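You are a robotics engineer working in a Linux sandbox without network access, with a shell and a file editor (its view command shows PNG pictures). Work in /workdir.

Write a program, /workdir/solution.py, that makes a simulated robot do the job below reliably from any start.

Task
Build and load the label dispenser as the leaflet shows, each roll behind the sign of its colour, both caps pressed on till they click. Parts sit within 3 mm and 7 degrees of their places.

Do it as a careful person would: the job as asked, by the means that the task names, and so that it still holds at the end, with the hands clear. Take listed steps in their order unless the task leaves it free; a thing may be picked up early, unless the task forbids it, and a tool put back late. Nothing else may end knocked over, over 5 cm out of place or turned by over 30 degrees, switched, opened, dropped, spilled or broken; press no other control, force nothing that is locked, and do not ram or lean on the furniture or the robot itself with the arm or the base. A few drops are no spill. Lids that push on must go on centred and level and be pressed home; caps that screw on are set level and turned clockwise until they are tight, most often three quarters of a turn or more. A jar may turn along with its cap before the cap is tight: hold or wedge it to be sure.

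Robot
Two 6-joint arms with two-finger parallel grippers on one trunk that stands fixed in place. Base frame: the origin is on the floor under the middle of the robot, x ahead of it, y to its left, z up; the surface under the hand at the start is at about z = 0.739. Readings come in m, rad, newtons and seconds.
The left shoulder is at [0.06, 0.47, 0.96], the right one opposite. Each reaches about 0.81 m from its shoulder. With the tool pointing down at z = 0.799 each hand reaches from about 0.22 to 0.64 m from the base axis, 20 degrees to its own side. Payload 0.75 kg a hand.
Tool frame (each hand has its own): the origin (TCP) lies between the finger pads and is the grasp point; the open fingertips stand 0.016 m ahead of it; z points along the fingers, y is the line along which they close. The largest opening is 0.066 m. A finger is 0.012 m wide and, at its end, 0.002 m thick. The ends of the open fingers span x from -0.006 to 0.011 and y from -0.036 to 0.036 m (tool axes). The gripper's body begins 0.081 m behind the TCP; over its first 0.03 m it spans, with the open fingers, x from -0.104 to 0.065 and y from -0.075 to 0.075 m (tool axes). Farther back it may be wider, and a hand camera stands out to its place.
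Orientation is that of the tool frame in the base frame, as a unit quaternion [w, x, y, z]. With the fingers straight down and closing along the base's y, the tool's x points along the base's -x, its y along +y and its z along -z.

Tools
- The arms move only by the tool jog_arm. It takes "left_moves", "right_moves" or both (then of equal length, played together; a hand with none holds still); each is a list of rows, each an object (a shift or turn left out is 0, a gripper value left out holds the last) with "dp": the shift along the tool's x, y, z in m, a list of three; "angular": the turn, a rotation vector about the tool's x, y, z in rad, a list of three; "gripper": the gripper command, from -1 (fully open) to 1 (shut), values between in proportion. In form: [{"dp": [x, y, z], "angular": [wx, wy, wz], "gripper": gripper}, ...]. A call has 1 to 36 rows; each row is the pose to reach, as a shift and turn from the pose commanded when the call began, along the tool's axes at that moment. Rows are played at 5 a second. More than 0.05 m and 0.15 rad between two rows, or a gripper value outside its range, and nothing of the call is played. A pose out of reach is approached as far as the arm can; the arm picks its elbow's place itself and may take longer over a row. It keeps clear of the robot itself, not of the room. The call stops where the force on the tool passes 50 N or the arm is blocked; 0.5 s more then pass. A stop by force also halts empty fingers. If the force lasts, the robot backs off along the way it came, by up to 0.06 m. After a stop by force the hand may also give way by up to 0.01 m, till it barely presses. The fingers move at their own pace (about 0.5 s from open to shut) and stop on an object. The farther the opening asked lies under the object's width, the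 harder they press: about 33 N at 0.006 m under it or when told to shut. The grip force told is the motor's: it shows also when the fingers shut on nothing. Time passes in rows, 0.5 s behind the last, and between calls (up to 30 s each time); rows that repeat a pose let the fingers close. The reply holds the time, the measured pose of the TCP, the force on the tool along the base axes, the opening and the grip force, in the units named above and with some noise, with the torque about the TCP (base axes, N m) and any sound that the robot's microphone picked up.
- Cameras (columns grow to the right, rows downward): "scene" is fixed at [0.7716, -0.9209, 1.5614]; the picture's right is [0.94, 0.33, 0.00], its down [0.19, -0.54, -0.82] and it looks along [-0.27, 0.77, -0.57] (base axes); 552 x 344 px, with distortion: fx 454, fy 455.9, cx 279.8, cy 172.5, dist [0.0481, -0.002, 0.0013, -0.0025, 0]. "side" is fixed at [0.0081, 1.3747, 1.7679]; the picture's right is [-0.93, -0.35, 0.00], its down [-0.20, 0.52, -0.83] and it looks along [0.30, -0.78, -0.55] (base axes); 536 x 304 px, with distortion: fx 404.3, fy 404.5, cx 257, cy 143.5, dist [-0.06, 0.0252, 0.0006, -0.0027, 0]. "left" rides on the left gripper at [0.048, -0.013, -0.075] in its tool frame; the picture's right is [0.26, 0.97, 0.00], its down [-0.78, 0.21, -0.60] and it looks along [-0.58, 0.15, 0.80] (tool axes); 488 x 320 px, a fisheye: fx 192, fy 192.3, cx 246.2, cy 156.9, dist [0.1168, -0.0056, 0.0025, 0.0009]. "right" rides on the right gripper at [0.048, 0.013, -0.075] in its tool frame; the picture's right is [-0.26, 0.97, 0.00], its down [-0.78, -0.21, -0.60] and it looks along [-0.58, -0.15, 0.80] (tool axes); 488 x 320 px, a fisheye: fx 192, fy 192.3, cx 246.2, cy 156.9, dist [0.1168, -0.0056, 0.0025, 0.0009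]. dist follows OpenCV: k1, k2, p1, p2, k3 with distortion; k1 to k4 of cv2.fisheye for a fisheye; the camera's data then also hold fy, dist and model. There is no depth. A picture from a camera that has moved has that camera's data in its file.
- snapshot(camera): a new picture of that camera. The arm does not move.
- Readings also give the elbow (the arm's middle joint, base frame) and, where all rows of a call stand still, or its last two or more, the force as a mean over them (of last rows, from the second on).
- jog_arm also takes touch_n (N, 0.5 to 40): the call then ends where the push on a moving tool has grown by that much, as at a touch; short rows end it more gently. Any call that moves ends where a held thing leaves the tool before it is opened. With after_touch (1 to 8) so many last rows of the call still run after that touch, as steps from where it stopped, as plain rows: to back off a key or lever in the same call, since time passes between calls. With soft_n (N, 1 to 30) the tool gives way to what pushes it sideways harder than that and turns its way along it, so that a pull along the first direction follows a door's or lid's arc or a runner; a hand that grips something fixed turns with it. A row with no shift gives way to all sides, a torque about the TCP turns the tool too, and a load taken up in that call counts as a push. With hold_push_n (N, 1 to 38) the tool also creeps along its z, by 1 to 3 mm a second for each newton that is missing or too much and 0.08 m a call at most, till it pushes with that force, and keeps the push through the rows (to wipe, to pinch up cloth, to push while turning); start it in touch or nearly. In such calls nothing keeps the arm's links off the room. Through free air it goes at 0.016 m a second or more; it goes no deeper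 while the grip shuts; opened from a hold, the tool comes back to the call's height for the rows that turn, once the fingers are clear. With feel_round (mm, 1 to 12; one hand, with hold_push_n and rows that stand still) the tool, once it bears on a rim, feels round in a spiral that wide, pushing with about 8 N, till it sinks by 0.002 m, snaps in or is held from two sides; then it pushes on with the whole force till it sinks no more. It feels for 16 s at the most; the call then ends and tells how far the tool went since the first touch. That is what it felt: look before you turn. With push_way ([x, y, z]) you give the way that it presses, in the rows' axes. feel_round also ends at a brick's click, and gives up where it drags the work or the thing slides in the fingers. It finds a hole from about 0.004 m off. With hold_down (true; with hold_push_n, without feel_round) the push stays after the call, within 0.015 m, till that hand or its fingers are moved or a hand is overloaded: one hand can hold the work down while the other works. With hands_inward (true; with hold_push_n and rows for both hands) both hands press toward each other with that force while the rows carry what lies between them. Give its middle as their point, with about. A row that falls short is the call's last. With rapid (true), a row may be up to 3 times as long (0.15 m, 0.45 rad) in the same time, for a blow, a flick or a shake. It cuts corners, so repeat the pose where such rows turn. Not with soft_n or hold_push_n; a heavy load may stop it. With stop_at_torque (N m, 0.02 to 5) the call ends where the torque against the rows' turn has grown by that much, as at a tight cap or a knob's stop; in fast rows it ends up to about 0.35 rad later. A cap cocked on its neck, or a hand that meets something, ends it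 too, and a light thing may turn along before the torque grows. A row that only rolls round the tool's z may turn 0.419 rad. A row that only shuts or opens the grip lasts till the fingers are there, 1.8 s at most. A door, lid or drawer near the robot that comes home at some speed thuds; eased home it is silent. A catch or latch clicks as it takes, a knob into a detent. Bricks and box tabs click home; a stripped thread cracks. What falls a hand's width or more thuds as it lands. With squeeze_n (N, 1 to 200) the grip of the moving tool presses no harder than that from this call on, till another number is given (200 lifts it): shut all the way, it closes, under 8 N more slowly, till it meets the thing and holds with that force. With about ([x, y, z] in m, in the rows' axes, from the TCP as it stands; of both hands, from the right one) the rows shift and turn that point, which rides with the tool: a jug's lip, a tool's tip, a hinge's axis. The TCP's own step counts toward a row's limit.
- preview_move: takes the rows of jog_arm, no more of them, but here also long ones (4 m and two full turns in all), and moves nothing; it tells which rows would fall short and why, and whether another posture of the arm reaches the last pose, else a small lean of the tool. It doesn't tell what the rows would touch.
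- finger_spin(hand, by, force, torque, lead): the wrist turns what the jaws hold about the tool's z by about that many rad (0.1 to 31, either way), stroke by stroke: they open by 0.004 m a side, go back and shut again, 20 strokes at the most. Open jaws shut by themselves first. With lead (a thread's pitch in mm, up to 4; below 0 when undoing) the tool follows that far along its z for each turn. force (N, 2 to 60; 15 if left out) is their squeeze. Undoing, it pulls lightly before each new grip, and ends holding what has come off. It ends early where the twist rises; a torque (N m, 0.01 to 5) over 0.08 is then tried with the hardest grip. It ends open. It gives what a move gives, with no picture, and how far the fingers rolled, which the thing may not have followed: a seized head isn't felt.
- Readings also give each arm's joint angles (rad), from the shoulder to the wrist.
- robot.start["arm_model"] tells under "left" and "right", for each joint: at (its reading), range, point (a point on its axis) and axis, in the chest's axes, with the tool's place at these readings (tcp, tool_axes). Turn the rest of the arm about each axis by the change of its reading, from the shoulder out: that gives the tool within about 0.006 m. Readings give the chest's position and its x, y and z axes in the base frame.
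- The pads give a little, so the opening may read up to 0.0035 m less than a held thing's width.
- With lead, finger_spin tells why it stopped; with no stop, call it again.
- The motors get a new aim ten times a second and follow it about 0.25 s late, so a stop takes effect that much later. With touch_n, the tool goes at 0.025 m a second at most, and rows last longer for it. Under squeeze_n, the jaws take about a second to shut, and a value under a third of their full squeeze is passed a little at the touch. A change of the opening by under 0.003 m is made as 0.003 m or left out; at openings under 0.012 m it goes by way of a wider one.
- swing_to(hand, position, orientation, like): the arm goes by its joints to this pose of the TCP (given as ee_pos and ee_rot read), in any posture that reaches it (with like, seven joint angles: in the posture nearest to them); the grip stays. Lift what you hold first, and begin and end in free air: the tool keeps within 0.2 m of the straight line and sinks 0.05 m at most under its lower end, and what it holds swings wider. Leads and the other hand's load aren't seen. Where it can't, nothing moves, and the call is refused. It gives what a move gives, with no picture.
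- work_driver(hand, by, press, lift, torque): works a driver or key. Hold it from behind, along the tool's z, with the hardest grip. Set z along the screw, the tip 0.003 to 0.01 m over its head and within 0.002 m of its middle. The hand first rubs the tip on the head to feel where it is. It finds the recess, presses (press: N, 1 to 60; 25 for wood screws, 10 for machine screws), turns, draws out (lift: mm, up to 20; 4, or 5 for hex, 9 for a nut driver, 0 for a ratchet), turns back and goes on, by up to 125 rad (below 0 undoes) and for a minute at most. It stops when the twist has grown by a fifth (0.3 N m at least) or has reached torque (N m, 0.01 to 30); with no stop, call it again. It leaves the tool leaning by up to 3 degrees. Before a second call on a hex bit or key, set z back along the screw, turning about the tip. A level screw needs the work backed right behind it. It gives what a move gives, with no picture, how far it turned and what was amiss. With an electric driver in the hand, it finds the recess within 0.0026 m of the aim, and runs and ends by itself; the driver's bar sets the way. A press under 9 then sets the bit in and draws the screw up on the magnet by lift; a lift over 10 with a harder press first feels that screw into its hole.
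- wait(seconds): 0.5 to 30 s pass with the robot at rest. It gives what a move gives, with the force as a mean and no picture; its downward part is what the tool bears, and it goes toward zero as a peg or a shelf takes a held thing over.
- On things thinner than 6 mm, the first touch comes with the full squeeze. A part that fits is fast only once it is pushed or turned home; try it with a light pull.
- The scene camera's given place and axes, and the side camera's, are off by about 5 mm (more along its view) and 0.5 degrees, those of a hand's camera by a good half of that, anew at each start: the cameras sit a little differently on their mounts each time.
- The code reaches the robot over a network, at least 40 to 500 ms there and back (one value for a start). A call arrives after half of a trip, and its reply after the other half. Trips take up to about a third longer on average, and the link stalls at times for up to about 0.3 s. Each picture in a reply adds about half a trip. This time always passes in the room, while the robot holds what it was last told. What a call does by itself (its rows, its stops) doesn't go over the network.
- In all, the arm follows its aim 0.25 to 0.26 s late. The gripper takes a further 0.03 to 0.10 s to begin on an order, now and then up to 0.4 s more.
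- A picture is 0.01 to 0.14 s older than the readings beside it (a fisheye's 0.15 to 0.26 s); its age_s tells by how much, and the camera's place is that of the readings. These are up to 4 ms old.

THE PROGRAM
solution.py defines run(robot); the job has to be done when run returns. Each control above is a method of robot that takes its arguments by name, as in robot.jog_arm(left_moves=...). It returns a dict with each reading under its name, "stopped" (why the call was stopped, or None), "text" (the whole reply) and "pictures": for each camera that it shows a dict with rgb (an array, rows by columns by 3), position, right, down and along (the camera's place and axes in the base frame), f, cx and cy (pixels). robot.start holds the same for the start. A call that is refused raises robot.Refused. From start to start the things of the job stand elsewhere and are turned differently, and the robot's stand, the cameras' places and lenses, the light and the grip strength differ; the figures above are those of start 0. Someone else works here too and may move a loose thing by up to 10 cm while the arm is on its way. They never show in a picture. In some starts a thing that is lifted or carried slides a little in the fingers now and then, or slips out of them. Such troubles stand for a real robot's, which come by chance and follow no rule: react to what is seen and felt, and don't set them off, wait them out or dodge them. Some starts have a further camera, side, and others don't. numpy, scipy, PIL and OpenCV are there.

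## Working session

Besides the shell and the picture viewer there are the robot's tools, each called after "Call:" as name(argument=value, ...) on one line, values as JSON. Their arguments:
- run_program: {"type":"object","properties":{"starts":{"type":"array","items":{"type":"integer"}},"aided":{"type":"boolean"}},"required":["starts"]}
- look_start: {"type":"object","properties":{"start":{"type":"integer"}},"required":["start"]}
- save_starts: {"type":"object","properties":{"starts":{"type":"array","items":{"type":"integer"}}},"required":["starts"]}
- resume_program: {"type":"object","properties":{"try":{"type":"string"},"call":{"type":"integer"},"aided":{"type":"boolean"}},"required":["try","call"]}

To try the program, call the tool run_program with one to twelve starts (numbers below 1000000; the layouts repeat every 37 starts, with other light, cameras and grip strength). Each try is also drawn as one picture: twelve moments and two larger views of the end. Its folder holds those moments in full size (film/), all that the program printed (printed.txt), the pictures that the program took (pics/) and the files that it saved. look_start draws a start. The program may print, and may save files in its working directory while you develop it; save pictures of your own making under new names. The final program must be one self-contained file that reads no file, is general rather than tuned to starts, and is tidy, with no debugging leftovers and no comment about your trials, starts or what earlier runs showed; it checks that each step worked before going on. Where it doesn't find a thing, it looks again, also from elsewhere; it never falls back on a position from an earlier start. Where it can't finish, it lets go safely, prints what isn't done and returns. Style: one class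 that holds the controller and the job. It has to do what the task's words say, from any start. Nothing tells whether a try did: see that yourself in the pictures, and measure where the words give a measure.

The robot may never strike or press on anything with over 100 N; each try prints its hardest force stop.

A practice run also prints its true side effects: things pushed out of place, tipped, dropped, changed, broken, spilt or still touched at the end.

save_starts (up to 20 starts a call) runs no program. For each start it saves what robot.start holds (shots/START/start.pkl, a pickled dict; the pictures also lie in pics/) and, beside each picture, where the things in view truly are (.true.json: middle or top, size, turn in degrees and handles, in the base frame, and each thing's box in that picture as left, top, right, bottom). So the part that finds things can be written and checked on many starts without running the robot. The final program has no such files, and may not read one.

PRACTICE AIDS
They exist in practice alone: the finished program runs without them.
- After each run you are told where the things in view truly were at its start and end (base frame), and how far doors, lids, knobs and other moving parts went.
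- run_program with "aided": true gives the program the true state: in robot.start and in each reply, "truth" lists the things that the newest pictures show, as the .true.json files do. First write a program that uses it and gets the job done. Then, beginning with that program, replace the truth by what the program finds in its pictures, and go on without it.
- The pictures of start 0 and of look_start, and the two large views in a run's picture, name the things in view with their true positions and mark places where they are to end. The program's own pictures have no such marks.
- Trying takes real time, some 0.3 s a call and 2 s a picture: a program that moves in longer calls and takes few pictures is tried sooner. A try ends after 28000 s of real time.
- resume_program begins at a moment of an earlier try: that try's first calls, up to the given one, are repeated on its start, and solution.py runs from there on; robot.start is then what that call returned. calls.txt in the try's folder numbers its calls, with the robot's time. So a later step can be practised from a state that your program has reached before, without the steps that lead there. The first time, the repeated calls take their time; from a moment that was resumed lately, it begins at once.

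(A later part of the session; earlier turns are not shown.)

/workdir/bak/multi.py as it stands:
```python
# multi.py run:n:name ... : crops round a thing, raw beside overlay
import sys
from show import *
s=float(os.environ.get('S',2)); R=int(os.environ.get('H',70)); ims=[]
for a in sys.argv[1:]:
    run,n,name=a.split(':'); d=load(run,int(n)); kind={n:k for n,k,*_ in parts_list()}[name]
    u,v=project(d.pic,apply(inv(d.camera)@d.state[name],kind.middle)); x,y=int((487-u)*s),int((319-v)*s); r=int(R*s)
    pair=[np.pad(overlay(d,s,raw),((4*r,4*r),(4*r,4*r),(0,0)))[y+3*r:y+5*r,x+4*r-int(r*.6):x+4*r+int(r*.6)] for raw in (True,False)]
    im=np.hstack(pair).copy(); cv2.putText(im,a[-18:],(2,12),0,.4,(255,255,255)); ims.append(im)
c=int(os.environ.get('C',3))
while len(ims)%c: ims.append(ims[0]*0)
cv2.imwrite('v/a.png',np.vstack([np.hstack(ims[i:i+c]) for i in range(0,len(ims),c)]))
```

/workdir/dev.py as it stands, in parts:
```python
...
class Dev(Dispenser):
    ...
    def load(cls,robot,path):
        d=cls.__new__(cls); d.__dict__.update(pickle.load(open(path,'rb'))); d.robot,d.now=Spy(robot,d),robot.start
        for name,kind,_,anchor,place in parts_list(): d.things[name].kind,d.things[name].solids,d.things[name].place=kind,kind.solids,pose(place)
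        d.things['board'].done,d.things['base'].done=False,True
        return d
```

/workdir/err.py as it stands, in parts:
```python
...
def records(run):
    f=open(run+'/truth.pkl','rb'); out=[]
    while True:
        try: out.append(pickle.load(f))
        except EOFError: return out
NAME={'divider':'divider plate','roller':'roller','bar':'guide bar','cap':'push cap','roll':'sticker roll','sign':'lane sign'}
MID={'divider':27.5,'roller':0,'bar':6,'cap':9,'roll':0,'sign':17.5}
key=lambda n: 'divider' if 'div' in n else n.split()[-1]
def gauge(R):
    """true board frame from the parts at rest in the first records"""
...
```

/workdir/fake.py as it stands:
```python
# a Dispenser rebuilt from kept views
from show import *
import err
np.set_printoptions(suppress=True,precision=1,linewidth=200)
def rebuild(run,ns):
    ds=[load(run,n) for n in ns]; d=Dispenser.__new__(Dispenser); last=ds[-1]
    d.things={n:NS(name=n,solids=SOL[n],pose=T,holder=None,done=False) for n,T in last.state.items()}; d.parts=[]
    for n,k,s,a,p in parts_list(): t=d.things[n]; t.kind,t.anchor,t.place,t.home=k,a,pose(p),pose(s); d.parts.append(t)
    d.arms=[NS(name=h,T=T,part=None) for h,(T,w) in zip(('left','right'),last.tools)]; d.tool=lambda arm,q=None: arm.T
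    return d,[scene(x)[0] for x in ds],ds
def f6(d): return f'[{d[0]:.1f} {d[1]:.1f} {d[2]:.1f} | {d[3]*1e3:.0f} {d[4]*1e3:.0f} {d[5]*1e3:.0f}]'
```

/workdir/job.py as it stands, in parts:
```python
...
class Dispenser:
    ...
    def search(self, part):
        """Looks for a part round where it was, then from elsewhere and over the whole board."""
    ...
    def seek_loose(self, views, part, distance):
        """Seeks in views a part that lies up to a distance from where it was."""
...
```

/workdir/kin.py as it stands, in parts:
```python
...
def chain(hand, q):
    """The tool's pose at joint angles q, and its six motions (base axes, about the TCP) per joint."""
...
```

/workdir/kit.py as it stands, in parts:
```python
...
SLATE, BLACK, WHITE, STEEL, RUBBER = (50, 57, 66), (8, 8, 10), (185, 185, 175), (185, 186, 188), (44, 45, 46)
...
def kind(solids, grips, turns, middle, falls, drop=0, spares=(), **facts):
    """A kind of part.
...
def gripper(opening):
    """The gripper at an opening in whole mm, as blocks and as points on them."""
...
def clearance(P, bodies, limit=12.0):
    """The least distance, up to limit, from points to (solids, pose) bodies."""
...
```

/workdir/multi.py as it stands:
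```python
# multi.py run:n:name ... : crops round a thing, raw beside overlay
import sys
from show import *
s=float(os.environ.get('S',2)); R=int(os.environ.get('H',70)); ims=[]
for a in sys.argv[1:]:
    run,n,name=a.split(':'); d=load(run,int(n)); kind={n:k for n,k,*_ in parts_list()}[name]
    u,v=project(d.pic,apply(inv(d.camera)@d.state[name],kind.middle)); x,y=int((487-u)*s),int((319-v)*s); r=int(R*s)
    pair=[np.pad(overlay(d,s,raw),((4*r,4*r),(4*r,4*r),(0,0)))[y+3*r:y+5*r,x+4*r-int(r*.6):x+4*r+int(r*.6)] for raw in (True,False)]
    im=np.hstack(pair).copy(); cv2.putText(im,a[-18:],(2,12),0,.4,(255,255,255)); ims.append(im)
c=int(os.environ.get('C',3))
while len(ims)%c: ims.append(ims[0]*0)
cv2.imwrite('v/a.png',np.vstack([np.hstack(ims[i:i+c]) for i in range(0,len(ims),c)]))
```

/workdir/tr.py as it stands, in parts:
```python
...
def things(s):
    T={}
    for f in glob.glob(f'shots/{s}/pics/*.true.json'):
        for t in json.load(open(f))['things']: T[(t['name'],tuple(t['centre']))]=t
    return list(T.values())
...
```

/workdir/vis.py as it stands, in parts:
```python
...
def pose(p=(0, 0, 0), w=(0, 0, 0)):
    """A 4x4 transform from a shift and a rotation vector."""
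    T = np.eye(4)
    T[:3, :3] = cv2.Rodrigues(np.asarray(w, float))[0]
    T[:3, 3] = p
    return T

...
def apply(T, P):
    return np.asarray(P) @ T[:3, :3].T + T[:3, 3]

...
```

Call:
run_program(starts=[13,16,21,22,23,24], aided=true)

```text
start 13: the program ran to its end; ended at 558 s after 192 calls; force stops 0; side effects: none; picture: runs/020_start13/film.png
truly, at the start (base frame, m): divider plate middle [0.514, 0.26, 0.787], turned -90.0 degrees; divider plate middle [0.514, 0.215, 0.787], turned -90.0 degrees; divider plate middle [0.514, 0.17, 0.787], turned -90.0 degrees; divider plate middle [0.514, 0.125, 0.787], turned -90.0 degrees; roller middle [0.341, 0.192, 0.776], turned -90.0 degrees; roller middle [0.397, 0.192, 0.776], turned -90.0 degrees; sticker roll middle [0.527, -0.332, 0.795], turned -90.0 degrees; lane sign middle [0.422, -0.408, 0.777], turned -90.0 degrees; sticker roll middle [0.527, -0.417, 0.795], turned -90.0 degrees; lane sign middle [0.421, -0.258, 0.777], turned -90.0 degrees; sticker roll middle [0.526, -0.247, 0.795], turned -90.0 degrees; lane sign middle [0.422, -0.333, 0.777], turned -90.0 degrees; guide bar middle [0.335, -0.068, 0.774], turned -90.0 degrees; push cap middle [0.322, -0.26, 0.769], turned 103.0 degrees; push cap middle [0.342, -0.338, 0.769], turned -90.0 degrees; dispenser base middle [0.48, -0.068, 0.784], turned -90.0 degrees
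truly, at the end (base frame, m): divider plate middle [0.514, 0.263, 0.787], turned -90.0 degrees; divider plate middle [0.501, 0.236, 0.784], turned -89.0 degrees; divider plate middle [0.514, 0.17, 0.787], turned -90.0 degrees; divider plate middle [0.515, 0.125, 0.787], turned -90.0 degrees; roller middle [0.341, 0.204, 0.778], turned -89.0 degrees; roller middle [0.397, 0.192, 0.776], turned -90.0 degrees; sticker roll middle [0.527, -0.332, 0.795], turned -90.0 degrees; lane sign middle [0.393, -0.413, 0.763], turned -89.0 degrees; sticker roll middle [0.526, -0.409, 0.795], turned -90.0 degrees; lane sign middle [0.44, -0.26, 0.768], turned -92.0 degrees; sticker roll middle [0.526, -0.249, 0.795], turned -90.0 degrees; lane sign middle [0.422, -0.333, 0.777], turned -90.0 degrees; guide bar middle [0.335, -0.072, 0.774], turned -90.0 degrees; push cap middle [0.322, -0.26, 0.769], turned 103.0 degrees; push cap middle [0.346, -0.343, 0.769], turned -89.0 degrees; dispenser base middle [0.48, -0.068, 0.784], turned -90.0 degrees

start 16: the program ran to its end; ended at 532 s after 222 calls; force stops 0; side effects: none; picture: runs/020_start16/film.png
truly, at the start (base frame, m): divider plate middle [0.449, 0.281, 0.787], turned -83.0 degrees; divider plate middle [0.454, 0.236, 0.787], turned -83.0 degrees; divider plate middle [0.459, 0.192, 0.787], turned -83.0 degrees; divider plate middle [0.464, 0.147, 0.787], turned -83.0 degrees; roller middle [0.285, 0.194, 0.776], turned -83.0 degrees; roller middle [0.34, 0.2, 0.776], turned -83.0 degrees; sticker roll middle [0.525, -0.297, 0.795], turned 86.0 degrees; lane sign middle [0.431, -0.393, 0.777], turned -83.0 degrees; sticker roll middle [0.536, -0.391, 0.794], turned -83.0 degrees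; lane sign middle [0.414, -0.244, 0.777], turned -83.0 degrees; sticker roll middle [0.517, -0.222, 0.794], turned -83.0 degrees; lane sign middle [0.422, -0.319, 0.777], turned -83.0 degrees; guide bar middle [0.307, -0.065, 0.774], turned -83.0 degrees; push cap middle [0.335, -0.263, 0.769], turned -83.0 degrees; push cap middle [0.343, -0.333, 0.769], turned -83.0 degrees; dispenser base middle [0.451, -0.048, 0.784], turned -83.0 degrees
truly, at the end (base frame, m): divider plate middle [0.449, 0.281, 0.787], turned -83.0 degrees; divider plate middle [0.46, 0.223, 0.772], turned -124.0 degrees; divider plate middle [0.459, 0.188, 0.787], turned -83.0 degrees; divider plate middle [0.462, 0.146, 0.792], turned -83.0 degrees; roller middle [0.285, 0.19, 0.776], turned -83.0 degrees; roller middle [0.34, 0.2, 0.776], turned -83.0 degrees; sticker roll middle [0.525, -0.297, 0.795], turned 87.0 degrees; lane sign middle [0.46, -0.388, 0.763], turned -83.0 degrees; sticker roll middle [0.537, -0.394, 0.795], turned -83.0 degrees; lane sign middle [0.408, -0.236, 0.785], turned -83.0 degrees; sticker roll middle [0.515, -0.218, 0.795], turned -83.0 degrees; lane sign middle [0.422, -0.319, 0.777], turned -83.0 degrees; guide bar middle [0.306, -0.056, 0.774], turned -83.0 degrees; push cap middle [0.335, -0.264, 0.769], turned -84.0 degrees; push cap middle [0.35, -0.336, 0.769], turned -83.0 degrees; dispenser kit board middle [0.412, -0.053, 0.762], turned -83.0 degrees

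start 21: the program ran to its end; ended at 607 s after 240 calls; force stops 0; side effects: none; picture: runs/020_start21/film.png
truly, at the start (base frame, m): divider plate middle [0.492, 0.352, 0.789], turned -92.0 degrees; divider plate middle [0.491, 0.307, 0.789], turned -92.0 degrees; divider plate middle [0.49, 0.262, 0.789], turned -92.0 degrees; divider plate middle [0.488, 0.217, 0.789], turned -92.0 degrees; roller middle [0.317, 0.289, 0.777], turned -92.0 degrees; roller middle [0.373, 0.288, 0.777], turned -92.0 degrees; sticker roll middle [0.485, -0.241, 0.796], turned -92.0 degrees; lane sign middle [0.378, -0.313, 0.779], turned -92.0 degrees; sticker roll middle [0.483, -0.326, 0.796], turned -92.0 degrees; lane sign middle [0.382, -0.163, 0.779], turned -92.0 degrees; sticker roll middle [0.488, -0.156, 0.796], turned -92.0 degrees; lane sign middle [0.38, -0.238, 0.779], turned -92.0 degrees; guide bar middle [0.303, 0.029, 0.775], turned -92.0 degrees; push cap middle [0.302, -0.171, 0.77], turned -92.0 degrees; push cap middle [0.3, -0.241, 0.77], turned -92.0 degrees; dispenser kit board middle [0.408, 0.026, 0.763], turned -92.0 degrees
truly, at the end (base frame, m): divider plate middle [0.492, 0.352, 0.789], turned -92.0 degrees; divider plate middle [0.495, 0.312, 0.799], turned -91.0 degrees; divider plate middle [0.49, 0.262, 0.789], turned -92.0 degrees; divider plate middle [0.477, 0.19, 0.771], turned 88.0 degrees; roller middle [0.317, 0.288, 0.777], turned -91.0 degrees; roller middle [0.373, 0.288, 0.777], turned -92.0 degrees; sticker roll middle [0.485, -0.241, 0.796], turned -92.0 degrees; lane sign middle [0.38, -0.323, 0.772], turned -93.0 degrees; sticker roll middle [0.483, -0.324, 0.796], turned -91.0 degrees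; lane sign middle [0.354, -0.164, 0.764], turned -92.0 degrees; sticker roll middle [0.486, -0.156, 0.796], turned -92.0 degrees; lane sign middle [0.38, -0.238, 0.779], turned -92.0 degrees; guide bar middle [0.298, 0.03, 0.775], turned -92.0 degrees; push cap middle [0.301, -0.173, 0.77], turned -92.0 degrees; push cap middle [0.296, -0.314, 0.77], turned -93.0 degrees; dispenser base middle [0.448, 0.025, 0.786], turned -92.0 degrees

start 22: the program ran to its end; ended at 650 s after 240 calls; force stops 0; side effects: none; picture: runs/020_start22/film.png
truly, at the start (base frame, m): divider plate middle [0.457, 0.416, 0.77], turned -83.0 degrees; divider plate middle [0.463, 0.371, 0.77], turned -83.0 degrees; divider plate middle [0.468, 0.327, 0.77], turned -83.0 degrees; divider plate middle [0.473, 0.282, 0.77], turned -83.0 degrees; roller middle [0.293, 0.328, 0.758], turned -83.0 degrees; roller middle [0.349, 0.335, 0.758], turned -83.0 degrees; sticker roll middle [0.538, -0.171, 0.777], turned -83.0 degrees; lane sign middle [0.442, -0.258, 0.76], turned -83.0 degrees; sticker roll middle [0.548, -0.255, 0.777], turned -83.0 degrees; lane sign middle [0.424, -0.109, 0.76], turned -83.0 degrees; sticker roll middle [0.528, -0.087, 0.777], turned -83.0 degrees; lane sign middle [0.433, -0.184, 0.76], turned -83.0 degrees; guide bar middle [0.317, 0.069, 0.757], turned -83.0 degrees; push cap middle [0.346, -0.129, 0.752], turned -83.0 degrees; push cap middle [0.355, -0.198, 0.752], turned -83.0 degrees; dispenser base middle [0.461, 0.087, 0.767], turned -83.0 degrees
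truly, at the end (base frame, m): divider plate middle [0.457, 0.416, 0.77], turned -83.0 degrees; divider plate middle [0.455, 0.38, 0.78], turned -83.0 degrees; divider plate middle [0.468, 0.33, 0.77], turned -83.0 degrees; divider plate middle [0.464, 0.295, 0.755], turned -42.0 degrees; roller middle [0.293, 0.324, 0.758], turned -83.0 degrees; roller middle [0.349, 0.335, 0.758], turned -83.0 degrees; sticker roll middle [0.538, -0.171, 0.778], turned -83.0 degrees; lane sign middle [0.441, -0.252, 0.764], turned -84.0 degrees; sticker roll middle [0.546, -0.254, 0.778], turned -83.0 degrees; lane sign middle [0.421, -0.109, 0.76], turned -83.0 degrees; sticker roll middle [0.526, -0.087, 0.778], turned -83.0 degrees; lane sign middle [0.433, -0.184, 0.76], turned -83.0 degrees; guide bar middle [0.315, 0.069, 0.757], turned -84.0 degrees; push cap middle [0.348, -0.12, 0.752], turned -83.0 degrees; push cap middle [0.356, -0.192, 0.752], turned -83.0 degrees; dispenser kit board middle [0.422, 0.082, 0.745], turned -83.0 degrees

start 23: the program ran to its end; ended at 567 s after 213 calls; force stops 0; side effects: none; picture: runs/020_start23/film.png
truly, at the start (base frame, m): divider plate middle [0.457, 0.418, 0.786], turned -88.0 degrees; divider plate middle [0.459, 0.373, 0.786], turned -88.0 degrees; divider plate middle [0.46, 0.328, 0.786], turned -88.0 degrees; divider plate middle [0.462, 0.284, 0.786], turned -88.0 degrees; roller middle [0.287, 0.343, 0.775], turned -88.0 degrees; roller middle [0.343, 0.346, 0.775], turned -88.0 degrees; sticker roll middle [0.492, -0.173, 0.794], turned -88.0 degrees; lane sign middle [0.39, -0.253, 0.776], turned -88.0 degrees; sticker roll middle [0.496, -0.258, 0.794], turned -88.0 degrees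; lane sign middle [0.384, -0.103, 0.776], turned -88.0 degrees; sticker roll middle [0.488, -0.088, 0.794], turned -88.0 degrees; lane sign middle [0.387, -0.178, 0.776], turned -88.0 degrees; guide bar middle [0.291, 0.083, 0.773], turned -88.0 degrees; push cap middle [0.304, -0.116, 0.768], turned -88.0 degrees; push cap middle [0.308, -0.186, 0.768], turned -88.0 degrees; dispenser base middle [0.436, 0.09, 0.783], turned -88.0 degrees
truly, at the end (base frame, m): divider plate middle [0.457, 0.418, 0.786], turned -88.0 degrees; divider plate middle [0.462, 0.377, 0.796], turned -88.0 degrees; divider plate middle [0.46, 0.328, 0.786], turned -88.0 degrees; divider plate middle [0.464, 0.288, 0.796], turned -88.0 degrees; roller middle [0.286, 0.342, 0.775], turned -88.0 degrees; roller middle [0.343, 0.346, 0.775], turned -88.0 degrees; sticker roll middle [0.492, -0.173, 0.794], turned -88.0 degrees; lane sign middle [0.385, -0.256, 0.784], turned -88.0 degrees; sticker roll middle [0.496, -0.262, 0.794], turned -87.0 degrees; lane sign middle [0.384, -0.105, 0.78], turned -88.0 degrees; sticker roll middle [0.49, -0.094, 0.794], turned -88.0 degrees; lane sign middle [0.387, -0.178, 0.776], turned -88.0 degrees; guide bar middle [0.289, 0.071, 0.773], turned -88.0 degrees; push cap middle [0.299, -0.122, 0.768], turned -88.0 degrees; push cap middle [0.313, -0.184, 0.768], turned -87.0 degrees; dispenser base middle [0.436, 0.09, 0.783], turned -88.0 degrees

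start 24: the program ran to its end; ended at 524 s after 197 calls; force stops 0; side effects: none; picture: runs/020_start24/film.png
truly, at the start (base frame, m): divider plate middle [0.481, 0.436, 0.775], turned -85.0 degrees; divider plate middle [0.485, 0.391, 0.775], turned -85.0 degrees; divider plate middle [0.488, 0.346, 0.775], turned -85.0 degrees; divider plate middle [0.492, 0.302, 0.775], turned -85.0 degrees; roller middle [0.314, 0.355, 0.764], turned -85.0 degrees; roller middle [0.37, 0.36, 0.764], turned -85.0 degrees; sticker roll middle [0.538, -0.154, 0.782], turned -85.0 degrees; lane sign middle [0.439, -0.237, 0.765], turned -85.0 degrees; sticker roll middle [0.544, -0.239, 0.782], turned -85.0 degrees; lane sign middle [0.427, -0.087, 0.765], turned -85.0 degrees; sticker roll middle [0.531, -0.069, 0.782], turned -85.0 degrees; lane sign middle [0.433, -0.162, 0.765], turned -85.0 degrees; guide bar middle [0.327, 0.095, 0.762], turned -85.0 degrees; push cap middle [0.348, -0.104, 0.757], turned -85.0 degrees; push cap middle [0.354, -0.173, 0.757], turned -85.0 degrees; dispenser base middle [0.472, 0.107, 0.772], turned -85.0 degrees
truly, at the end (base frame, m): divider plate middle [0.481, 0.436, 0.775], turned -85.0 degrees; divider plate middle [0.486, 0.37, 0.77], turned -85.0 degrees; divider plate middle [0.488, 0.343, 0.775], turned -85.0 degrees; divider plate middle [0.491, 0.306, 0.785], turned -86.0 degrees; roller middle [0.313, 0.364, 0.764], turned -86.0 degrees; roller middle [0.37, 0.36, 0.764], turned -85.0 degrees; sticker roll middle [0.538, -0.154, 0.783], turned -85.0 degrees; lane sign middle [0.467, -0.232, 0.751], turned -85.0 degrees; sticker roll middle [0.542, -0.237, 0.783], turned -85.0 degrees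; lane sign middle [0.455, -0.09, 0.751], turned -85.0 degrees; sticker roll middle [0.533, -0.078, 0.782], turned -86.0 degrees; lane sign middle [0.433, -0.162, 0.765], turned -85.0 degrees; guide bar middle [0.327, 0.095, 0.762], turned -85.0 degrees; push cap middle [0.356, -0.114, 0.757], turned -85.0 degrees; push cap middle [0.353, -0.227, 0.757], turned -80.0 degrees; dispenser base middle [0.472, 0.107, 0.772], turned -85.0 degrees
```

```bash
cd /workdir && grep -h -e TROUBLE -e TEXT -e TIGHT -e NOVAN -e 'held' runs/020*/log.txt | grep -v dropped | cut -c1-150 | head -50
cat > t_find.py <<'E'
from fake import *
import time,re
tot=bad=0
for run in sorted(glob.glob(f'runs/{sys.argv[1]}*')):
  R=err.records(run); G=err.gauge(R); was={}; seen=set()
  for l in open(run+'/log.txt'):
    m=re.search(r'DROP (.*?) \d+ \[(.*)\]',l)
    if m: was[m[1]]=np.array(m[2].split(),float)
    m=re.search(r'SEEK (.*) loose \w+ (\[.*?\])',l)
    if not m or m[1] in seen or (len(sys.argv)>2 and sys.argv[2] not in m[1]): continue
    name,ns=m[1],eval(m[2]); d,views,ds=rebuild(run[5:],ns); p=d.things[name]
    w=was.get(name,apply(p.home,p.kind.middle)); p.pose=pose((w[0],w[1],0)); log=[]
    tr=[t for x in ds for t in x.truth if t['name']==err.NAME[err.key(name)]]
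    others=[apply(q.pose,q.kind.middle) for q in d.parts if q is not p and err.key(q.name)==err.key(name)]
    pos=lambda t: apply(inv(G),np.array(t['centre'])*1000)
    t=min(tr,key=lambda t:np.linalg.norm((pos(t)-w)[:2])+100*any(np.linalg.norm(pos(t)-o)<6 for o in others))
    c=d.confirm
    def spy(v,p_,cands,s): log.extend(f'{x:.1f}/{d.fit(v,p_,T_,pose(apply(T_,p_.kind.middle)),s,7).match:.2f}/{np.linalg.norm(apply(T_,p_.kind.middle)-pos(t)):.0f}' for T_,x in cands[:4]); return c(v,p_,cands,s)
    if 'V' in os.environ: d.confirm=spy
    ok=d.seek_loose(views,p,130); e=apply(p.pose,(0,0,err.MID[err.key(name)]))-pos(t)
    tilt=np.degrees(np.arcsin(abs(p.pose[2,1])) if 'roll' in name else np.arccos(p.pose[2,2])); tt=t.get('tilt',0)
    good=ok and np.linalg.norm(e)<3 and (abs(tilt-tt)<6 or 'roll' in name); tot+=1; seen.add(name)
    if not good: bad+=1; print(run[9:],name,ns,ok,'true',pos(t),tt,'err',e if ok else '',round(tilt),*log)
print(bad,'bad of',tot)
E
V=1 OMP_NUM_THREADS=1 python3 t_find.py 020
```

```text
104 TROUBLE Setback('the left cap is not where it was') 
67 TEXT left hand out of reach, approached as far as the arm can: row 15 (row 15: the arm would meet the robot's body; short by 0.006 m and 0.105 rad)
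69 TEXT left hand out of reach, approached as far as the arm can: row 1 (row 1: the arm would meet the robot's body; short by 0.004 m and 0.052 rad)
71 TEXT left hand out of reach, approached as far as the arm can: row 1 (row 1: the arm would meet the robot's body; short by 0.008 m and 0.122 rad)
73 TEXT left hand out of reach, approached as far as the arm can: row 1 (row 1: the arm would meet the robot's body; short by 0.007 m and 0.122 rad)
75 TEXT left hand out of reach, approached as far as the arm can: row 1 (row 1: the arm would meet the robot's body; short by 0.007 m and 0.122 rad)
76 TROUBLE the left arm falls short
97 TEXT left hand out of reach, approached as far as the arm can: row 10 (row 10: the arm would meet the robot's body; short by 0.025 m and 0.0 rad)
99 TEXT left hand out of reach, approached as far as the arm can: row 1 (row 1: the arm would meet the robot's body; short by 0.027 m and 0.017 rad)
119 TEXT right hand out of reach, approached as far as the arm can: row 12 (row 12: the arm would meet the robot's body; short by 0.009 m and 0.087 ra
121 TEXT right hand out of reach, approached as far as the arm can: row 2 (row 2: the arm would meet the robot's body; short by 0.012 m and 0.122 rad)
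123 TEXT right hand out of reach, approached as far as the arm can: row 2 (row 2: the arm would meet the robot's body; short by 0.01 m and 0.105 rad)
125 TEXT right hand out of reach, approached as far as the arm can: row 1 (row 1: the arm would meet the robot's body; short by 0.004 m and 0.052 rad)
127 TEXT right hand out of reach, approached as far as the arm can: row 1 (row 1: the arm would meet the robot's body; short by 0.003 m and 0.035 rad)
128 TROUBLE the right arm falls short
212 TEXT right hand out of reach, approached as far as the arm can: row 3 (row 3: the arm would meet the robot's body; short by 0.01 m and 0.087 rad)
214 TEXT right hand out of reach, approached as far as the arm can: row 1 (row 1: the arm would meet the robot's body; short by 0.008 m and 0.07 rad)
216 TEXT right hand out of reach, approached as far as the arm can: row 1 (row 1: the arm would meet the robot's body; short by 0.008 m and 0.07 rad)
218 TEXT right hand out of reach, approached as far as the arm can: row 1 (row 1: the arm would meet the robot's body; short by 0.013 m and 0.122 rad)
220 TEXT right hand out of reach, approached as far as the arm can: row 1 (row 1: the arm would meet the robot's body; short by 0.014 m and 0.122 rad)
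221 TROUBLE the right arm falls short
54 TROUBLE the divider 1 is not to be found
114 TEXT left hand out of reach, approached as far as the arm can: row 15 (row 15: the arm would meet the robot's body; short by 0.004 m and 0.087 rad
116 TEXT left hand out of reach, approached as far as the arm can: row 2 (row 2: the arm would meet the robot's body; short by 0.006 m and 0.14 rad)
118 TEXT left hand out of reach, approached as far as the arm can: row 2 (row 2: the arm would meet the robot's body; short by 0.005 m and 0.122 rad)
120 TEXT left hand out of reach, approached as far as the arm can: row 2 (row 2: the arm would meet the robot's body; short by 0.004 m and 0.105 rad)
122 TEXT left hand out of reach, approached as far as the arm can: row 1 (row 1: the arm would meet the robot's body; short by 0.003 m and 0.087 rad)
123 TROUBLE the left arm falls short
139 TEXT right hand out of reach, approached as far as the arm can: row 17 (row 17: the arm would meet the robot's body; short by 0.004 m and 0.052 ra
141 TEXT right hand out of reach, approached as far as the arm can: row 1 (row 1: the arm would meet the robot's body; short by 0.005 m and 0.07 rad)
143 TEXT right hand out of reach, approached as far as the arm can: row 1 (row 1: the arm would meet the robot's body; short by 0.007 m and 0.087 rad)
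145 TEXT right hand out of reach, approached as far as the arm can: row 1 (row 1: the arm would meet the robot's body; short by 0.009 m and 0.122 rad)
147 TEXT right hand out of reach, approached as far as the arm can: row 1 (row 1: the arm would meet the robot's body; short by 0.009 m and 0.122 rad)
148 TROUBLE the right arm falls short
156 TROUBLE Setback('the fingers missed the right cap') 
160 TEXT right hand out of reach, approached as far as the arm can: row 13 (row 13: the arm would meet the robot's body; short by 0.005 m and 0.052 ra
162 TEXT right hand out of reach, approached as far as the arm can: row 2 (row 2: the arm would meet the robot's body; short by 0.011 m and 0.122 rad)
164 TEXT right hand out of reach, approached as far as the arm can: row 2 (row 2: the arm would meet the robot's body; short by 0.013 m and 0.157 rad)
166 TEXT right hand out of reach, approached as far as the arm can: row 1 (row 1: the arm would meet the robot's body; short by 0.006 m and 0.087 rad)
168 TEXT right hand out of reach, approached as far as the arm can: row 1 (row 1: the arm would meet the robot's body; short by 0.007 m and 0.087 rad)
169 TROUBLE the right arm falls short
199 TEXT stopped in row 5 (right hand): the held thing left the tool; the commanded pose is now the measured one
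199 STOPPED stopped in row 5 (right hand): the held thing left the tool; the commanded pose is now the measured one
200 TROUBLE Setback('the green roll slipped out') 
69 TEXT left hand out of reach, approached as far as the arm can: row 14 (row 14: the arm would meet the robot's body; short by 0.005 m and 0.052 rad)
71 TEXT left hand out of reach, approached as far as the arm can: row 1 (row 1: the arm would meet the robot's body; short by 0.005 m and 0.052 rad)
73 TEXT left hand out of reach, approached as far as the arm can: row 1 (row 1: the arm would meet the robot's body; short by 0.008 m and 0.105 rad)
75 TEXT left hand out of reach, approached as far as the arm can: row 1 (row 1: the arm would meet the robot's body; short by 0.005 m and 0.07 rad)
77 TEXT left hand out of reach, approached as far as the arm can: row 1 (row 1: the arm would meet the robot's body; short by 0.005 m and 0.07 rad)
78 TROUBLE the left arm falls short
start13 guide bar [26, 27] True true [-105.4   -3.7   14.4] 0 err [  0.  -37.5  -2.3] 1 1.8/0.66/39 1.7/0.60/35 1.6/0.40/128 1.6/0.28/135
start13 right cap [34, 35] True true [ -95.7 -274.7    9.4] 0 err [-0.5 -0.7 -1.6] 91 2.8/0.80/1 2.6/0.84/1 2.6/0.86/1 2.4/0.65/1
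start13 yellow sign [54, 55] True true [  -1.3 -192.2    8.4] 105 err [-1.  -0.5 -0. ] 76 7.9/0.75/2 7.7/0.76/2 7.1/0.76/3 6.9/0.76/2
start16 right cap [33, 34] True true [ -93.6 -273.8    8.8] 0 err [-6.9 73.  -0.4] 90 2.0/0.89/76 2.0/0.89/77 1.7/0.85/76 1.7/0.50/2
start21 divider 1 [10, 11] False true [ 64.9 165.4   8.3] 106 err  0 12.6/0.45/2 12.2/0.42/2 11.9/0.24/12 11.6/0.21/16
start22 yellow sign [52, 53] False true [ -23.2 -189.8   16.3] 17 err  0 0.1/0.00/153 0.0/0.00/178 0.0/0.00/138 0.0/0.00/147
start23 far roller [20, 21] True true [-99.1 258.2  15.2] 23 err [ 2.7  1.1 -1.4] 1 3.9/0.89/5 3.7/0.34/67 3.6/0.92/8 3.5/0.90/2
start23 red sign [48, 49] True true [ -25.5 -343.4   24.2] 0 err [ 2.1 -0.4 -4.6] 1 3.9/0.64/9 3.7/0.65/8 3.5/0.62/5 3.3/0.66/8
start24 green roll [42, 43] True true [  86.3 -189.6   33.2] 17 err [-1.2 -0.   3.2] 0 7.3/0.25/14 7.0/0.28/13 6.6/0.15/10 6.3/0.79/4
9 bad of 48
```

```bash
cd /workdir && grep -h -B1 -e 'TROUBLE the .* falls' runs/020*/log.txt | grep SYNC | cut -c1-130;  grep -h -A1 'short by 0.027' runs/020*/log.txt | grep SYNC| cut -c1-130
```

```text
76 SYNC left True q [ 0.98 -0.06  2.54 -0.34  0.74 -0.92] wrist [ 186.  281. 1028.] tcp [220. 312. 834.] other [ 291. -439.  987.]
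128 SYNC right True q [0.58 0.01 2.53 0.15 0.87 0.74] wrist [ 256. -342. 1015.] tcp [ 203. -350.  822.] other [304. 442. 991.]
221 SYNC right True q [ 1.32  0.25  2.51 -1.3   1.12  0.37] wrist [ 122. -232.  959.] tcp [ 287. -286.  861.] other [304. 442. 991
123 SYNC left True q [ 1.25  0.28  2.28 -1.39  0.86 -0.94] wrist [156. 178. 986.] tcp [313. 176. 864.] other [ 295. -443.  988.]
148 SYNC right True q [ 0.84  0.03  2.51 -0.24  0.8  -1.01] wrist [ 221. -291. 1016.] tcp [ 225. -337.  821.] other [298. 435. 988
169 SYNC right True q [ 0.68  0.16  2.4  -0.09  1.   -0.62] wrist [ 272. -296. 1000.] tcp [ 222. -357.  817.] other [298. 435. 988
78 SYNC left True q [ 0.5   0.06  2.52 -0.25  1.01 -0.66] wrist [ 271.  356. 1005.] tcp [222. 431. 826.] other [ 293. -439.  999.]
125 SYNC right True q [0.87 0.2  2.38 0.2  0.64 0.26] wrist [ 241. -257.  993.] tcp [ 216. -249.  795.] other [ 289.  451. 1001.]
149 SYNC right True q [0.83 0.21 2.38 0.15 0.85 0.61] wrist [ 249. -263.  989.] tcp [ 197. -288.  798.] other [ 289.  451. 1001.]
116 SYNC right True q [ 0.8   0.11  2.39  0.09  0.82 -1.39] wrist [ 252. -274. 1016.] tcp [ 219. -287.  819.] other [294. 439. 986
140 SYNC right True q [ 0.44  0.16  2.45  0.28  0.9  -1.29] wrist [ 295. -360.  992.] tcp [ 219. -348.  808.] other [294. 439. 986
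119 SYNC right True q [0.93 0.17 2.35 0.04 0.63 0.11] wrist [ 231. -242. 1006.] tcp [ 228. -238.  806.] other [301. 438. 987.]
100 SYNC left True q [ 1.45  0.31  2.31 -2.23  0.67 -1.74] wrist [ 96. 171. 972.] tcp [210.  38. 876.] other [ 291. -439.  988.]
```

View /workdir/start0/pics/000_side.png

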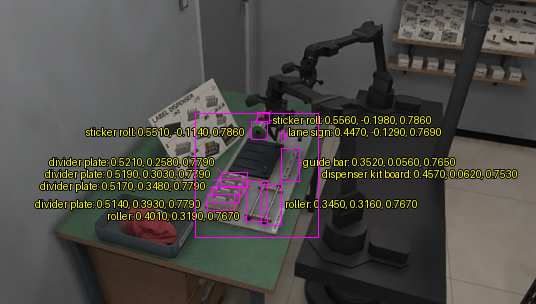

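```bash
cd /workdir && cat > t_deck.py <<'E'
from job import *
import re,subprocess
L=subprocess.run("""grep -h -B1 'TROUBLE the .* falls' runs/020*/log.txt | grep SYNC; grep -h -A1 'short by 0.027' runs/020*/log.txt | grep SYNC; grep -h -e '^225 SYNC' runs/019_start12/log.txt; grep -h '^249 SYNC' runs/019_start3/log.txt""",shell=True,capture_output=True,text=True).stdout.splitlines()
S=[(l.split()[2],np.array(re.search(r'q \[(.*?)\]',l)[1].split(),float)) for l in L]
for x,z in ((200,833),(190,833),(180,833)):
    print(x,z,[round(clearance(apply(chain(h,q)[0],gripper(66).points),[([box((-400,x),(-650,650),(0,z),BLACK)],pose())],200)) for h,q in S])
E
python3 t_deck.py
```

```text
200 833 [-14, -23, -14, -11, -18, -21, -20, -22, -25, -20, -24, -17, -3, -13, 2]
190 833 [-9, -13, -10, -8, -12, -13, -13, -12, -15, -13, -15, -12, -3, -10, 2]
180 833 [-3, -4, -8, -5, -6, -5, -5, -5, -5, -5, -5, -5, -1, -7, 2]
```

```bash
cd /workdir && grep -h 'SEEK.*sign' runs/020_start{13,16,21,24}/log.txt | cut -c1-140; python3 - <<'E'
from fake import *
d=load('020_start13',55); print([t for t in d.truth if 'sign' in t['name']])
E
S=2.5 H=50 C=4 python3 multi.py "020_start13:48:red sign" "020_start13:54:yellow sign" "020_start24:48:red sign" "020_start24:54:yellow sign"
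```

```text
174   SEEK red sign loose True [49, 50] [8.7, 8.2, 8.2] mid [ -49.9 -345.     3. ]  -9 1581 2]
191   SEEK yellow sign loose True [54, 55] [7.8, 7.7, 7.4] mid [  -1.8 -192.8    8.5]  -49 -1326 -31]
197   SEEK red sign loose True [48, 49] [9.2, 9.0, 8.9] mid [   9.5 -337.6    2.9]  -18 -1589 -0]
221   SEEK red sign loose True [51, 52] [10.8, 10.7, 10.4] mid [ -16.9 -350.4   10.6]  -3 -1547 -16]
239   SEEK yellow sign loose True [56, 57] [10.2, 9.9, 9.8] mid [ -47.3 -192.3    3.8]  -17 -1569 3]
179   SEEK red sign loose True [47, 48] [7.2, 6.9, 6.8] mid [   8.3 -337.8    3.4]  1 -1564 11]
196   SEEK yellow sign loose True [52, 53] [8.2, 8.1, 7.9] mid [   8.1 -195.5    3.3]  -6 -1566 6]
[{'name': 'lane sign', 'centre': [0.393, -0.413, 0.763], 'size': [0.036, 0.006, 0.035], 'yaw': -89.0, 'tilt': 90, 'foot_top_z': [0.76, 0.766]}, {'name': 'lane sign', 'centre': [0.44, -0.26, 0.768], 'size': [0.036, 0.006, 0.035], 'yaw': -92.0, 'tilt': 105, 'foot_top_z': [0.76, 0.776]}, {'name': 'lane sign', 'centre': [0.422, -0.333, 0.777], 'size': [0.036, 0.006, 0.035], 'yaw': -90.0, 'tilt': 0, 'foot_top_z': [0.76, 0.795]}]Traceback (most recent call last):
  File "/workdir/multi.py", line 6, in <module>
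    run,n,name=a.split(':'); d=load(run,int(n)); kind={n:k for n,k,*_ in parts_list()}[name]
                               ~~~~^^^^^^^^^^^^
  File "/workdir/show.py", line 5, in load
    d=pickle.load(open(glob.glob(f'runs/{run}*/view{n:03d}.pkl')[0],'rb')); d['pic']['rgb']=cv2.imdecode(d['png'],1); return NS(**d)
                       ~~~~~~~~~~~~~~~~~~~~~~~~~~~~~~~~~~~~~~~~~^^^
IndexError: list index out of range
```

```bash
cd /workdir && sed -i 's/^    im=np.hstack(pair).copy()/    im=np.hstack(pair[:1 if "R" in os.environ else 2]).copy()/' multi.py && R=1 S=3 H=50 C=7 python3 multi.py "020_start13:49:red sign" "020_start13:54:yellow sign" "020_start24:48:red sign" "020_start24:52:yellow sign" "020_start21:56:yellow sign" "020_start21:51:red sign" "020_start16:48:red sign" && echo ok
```

```text
ok
```

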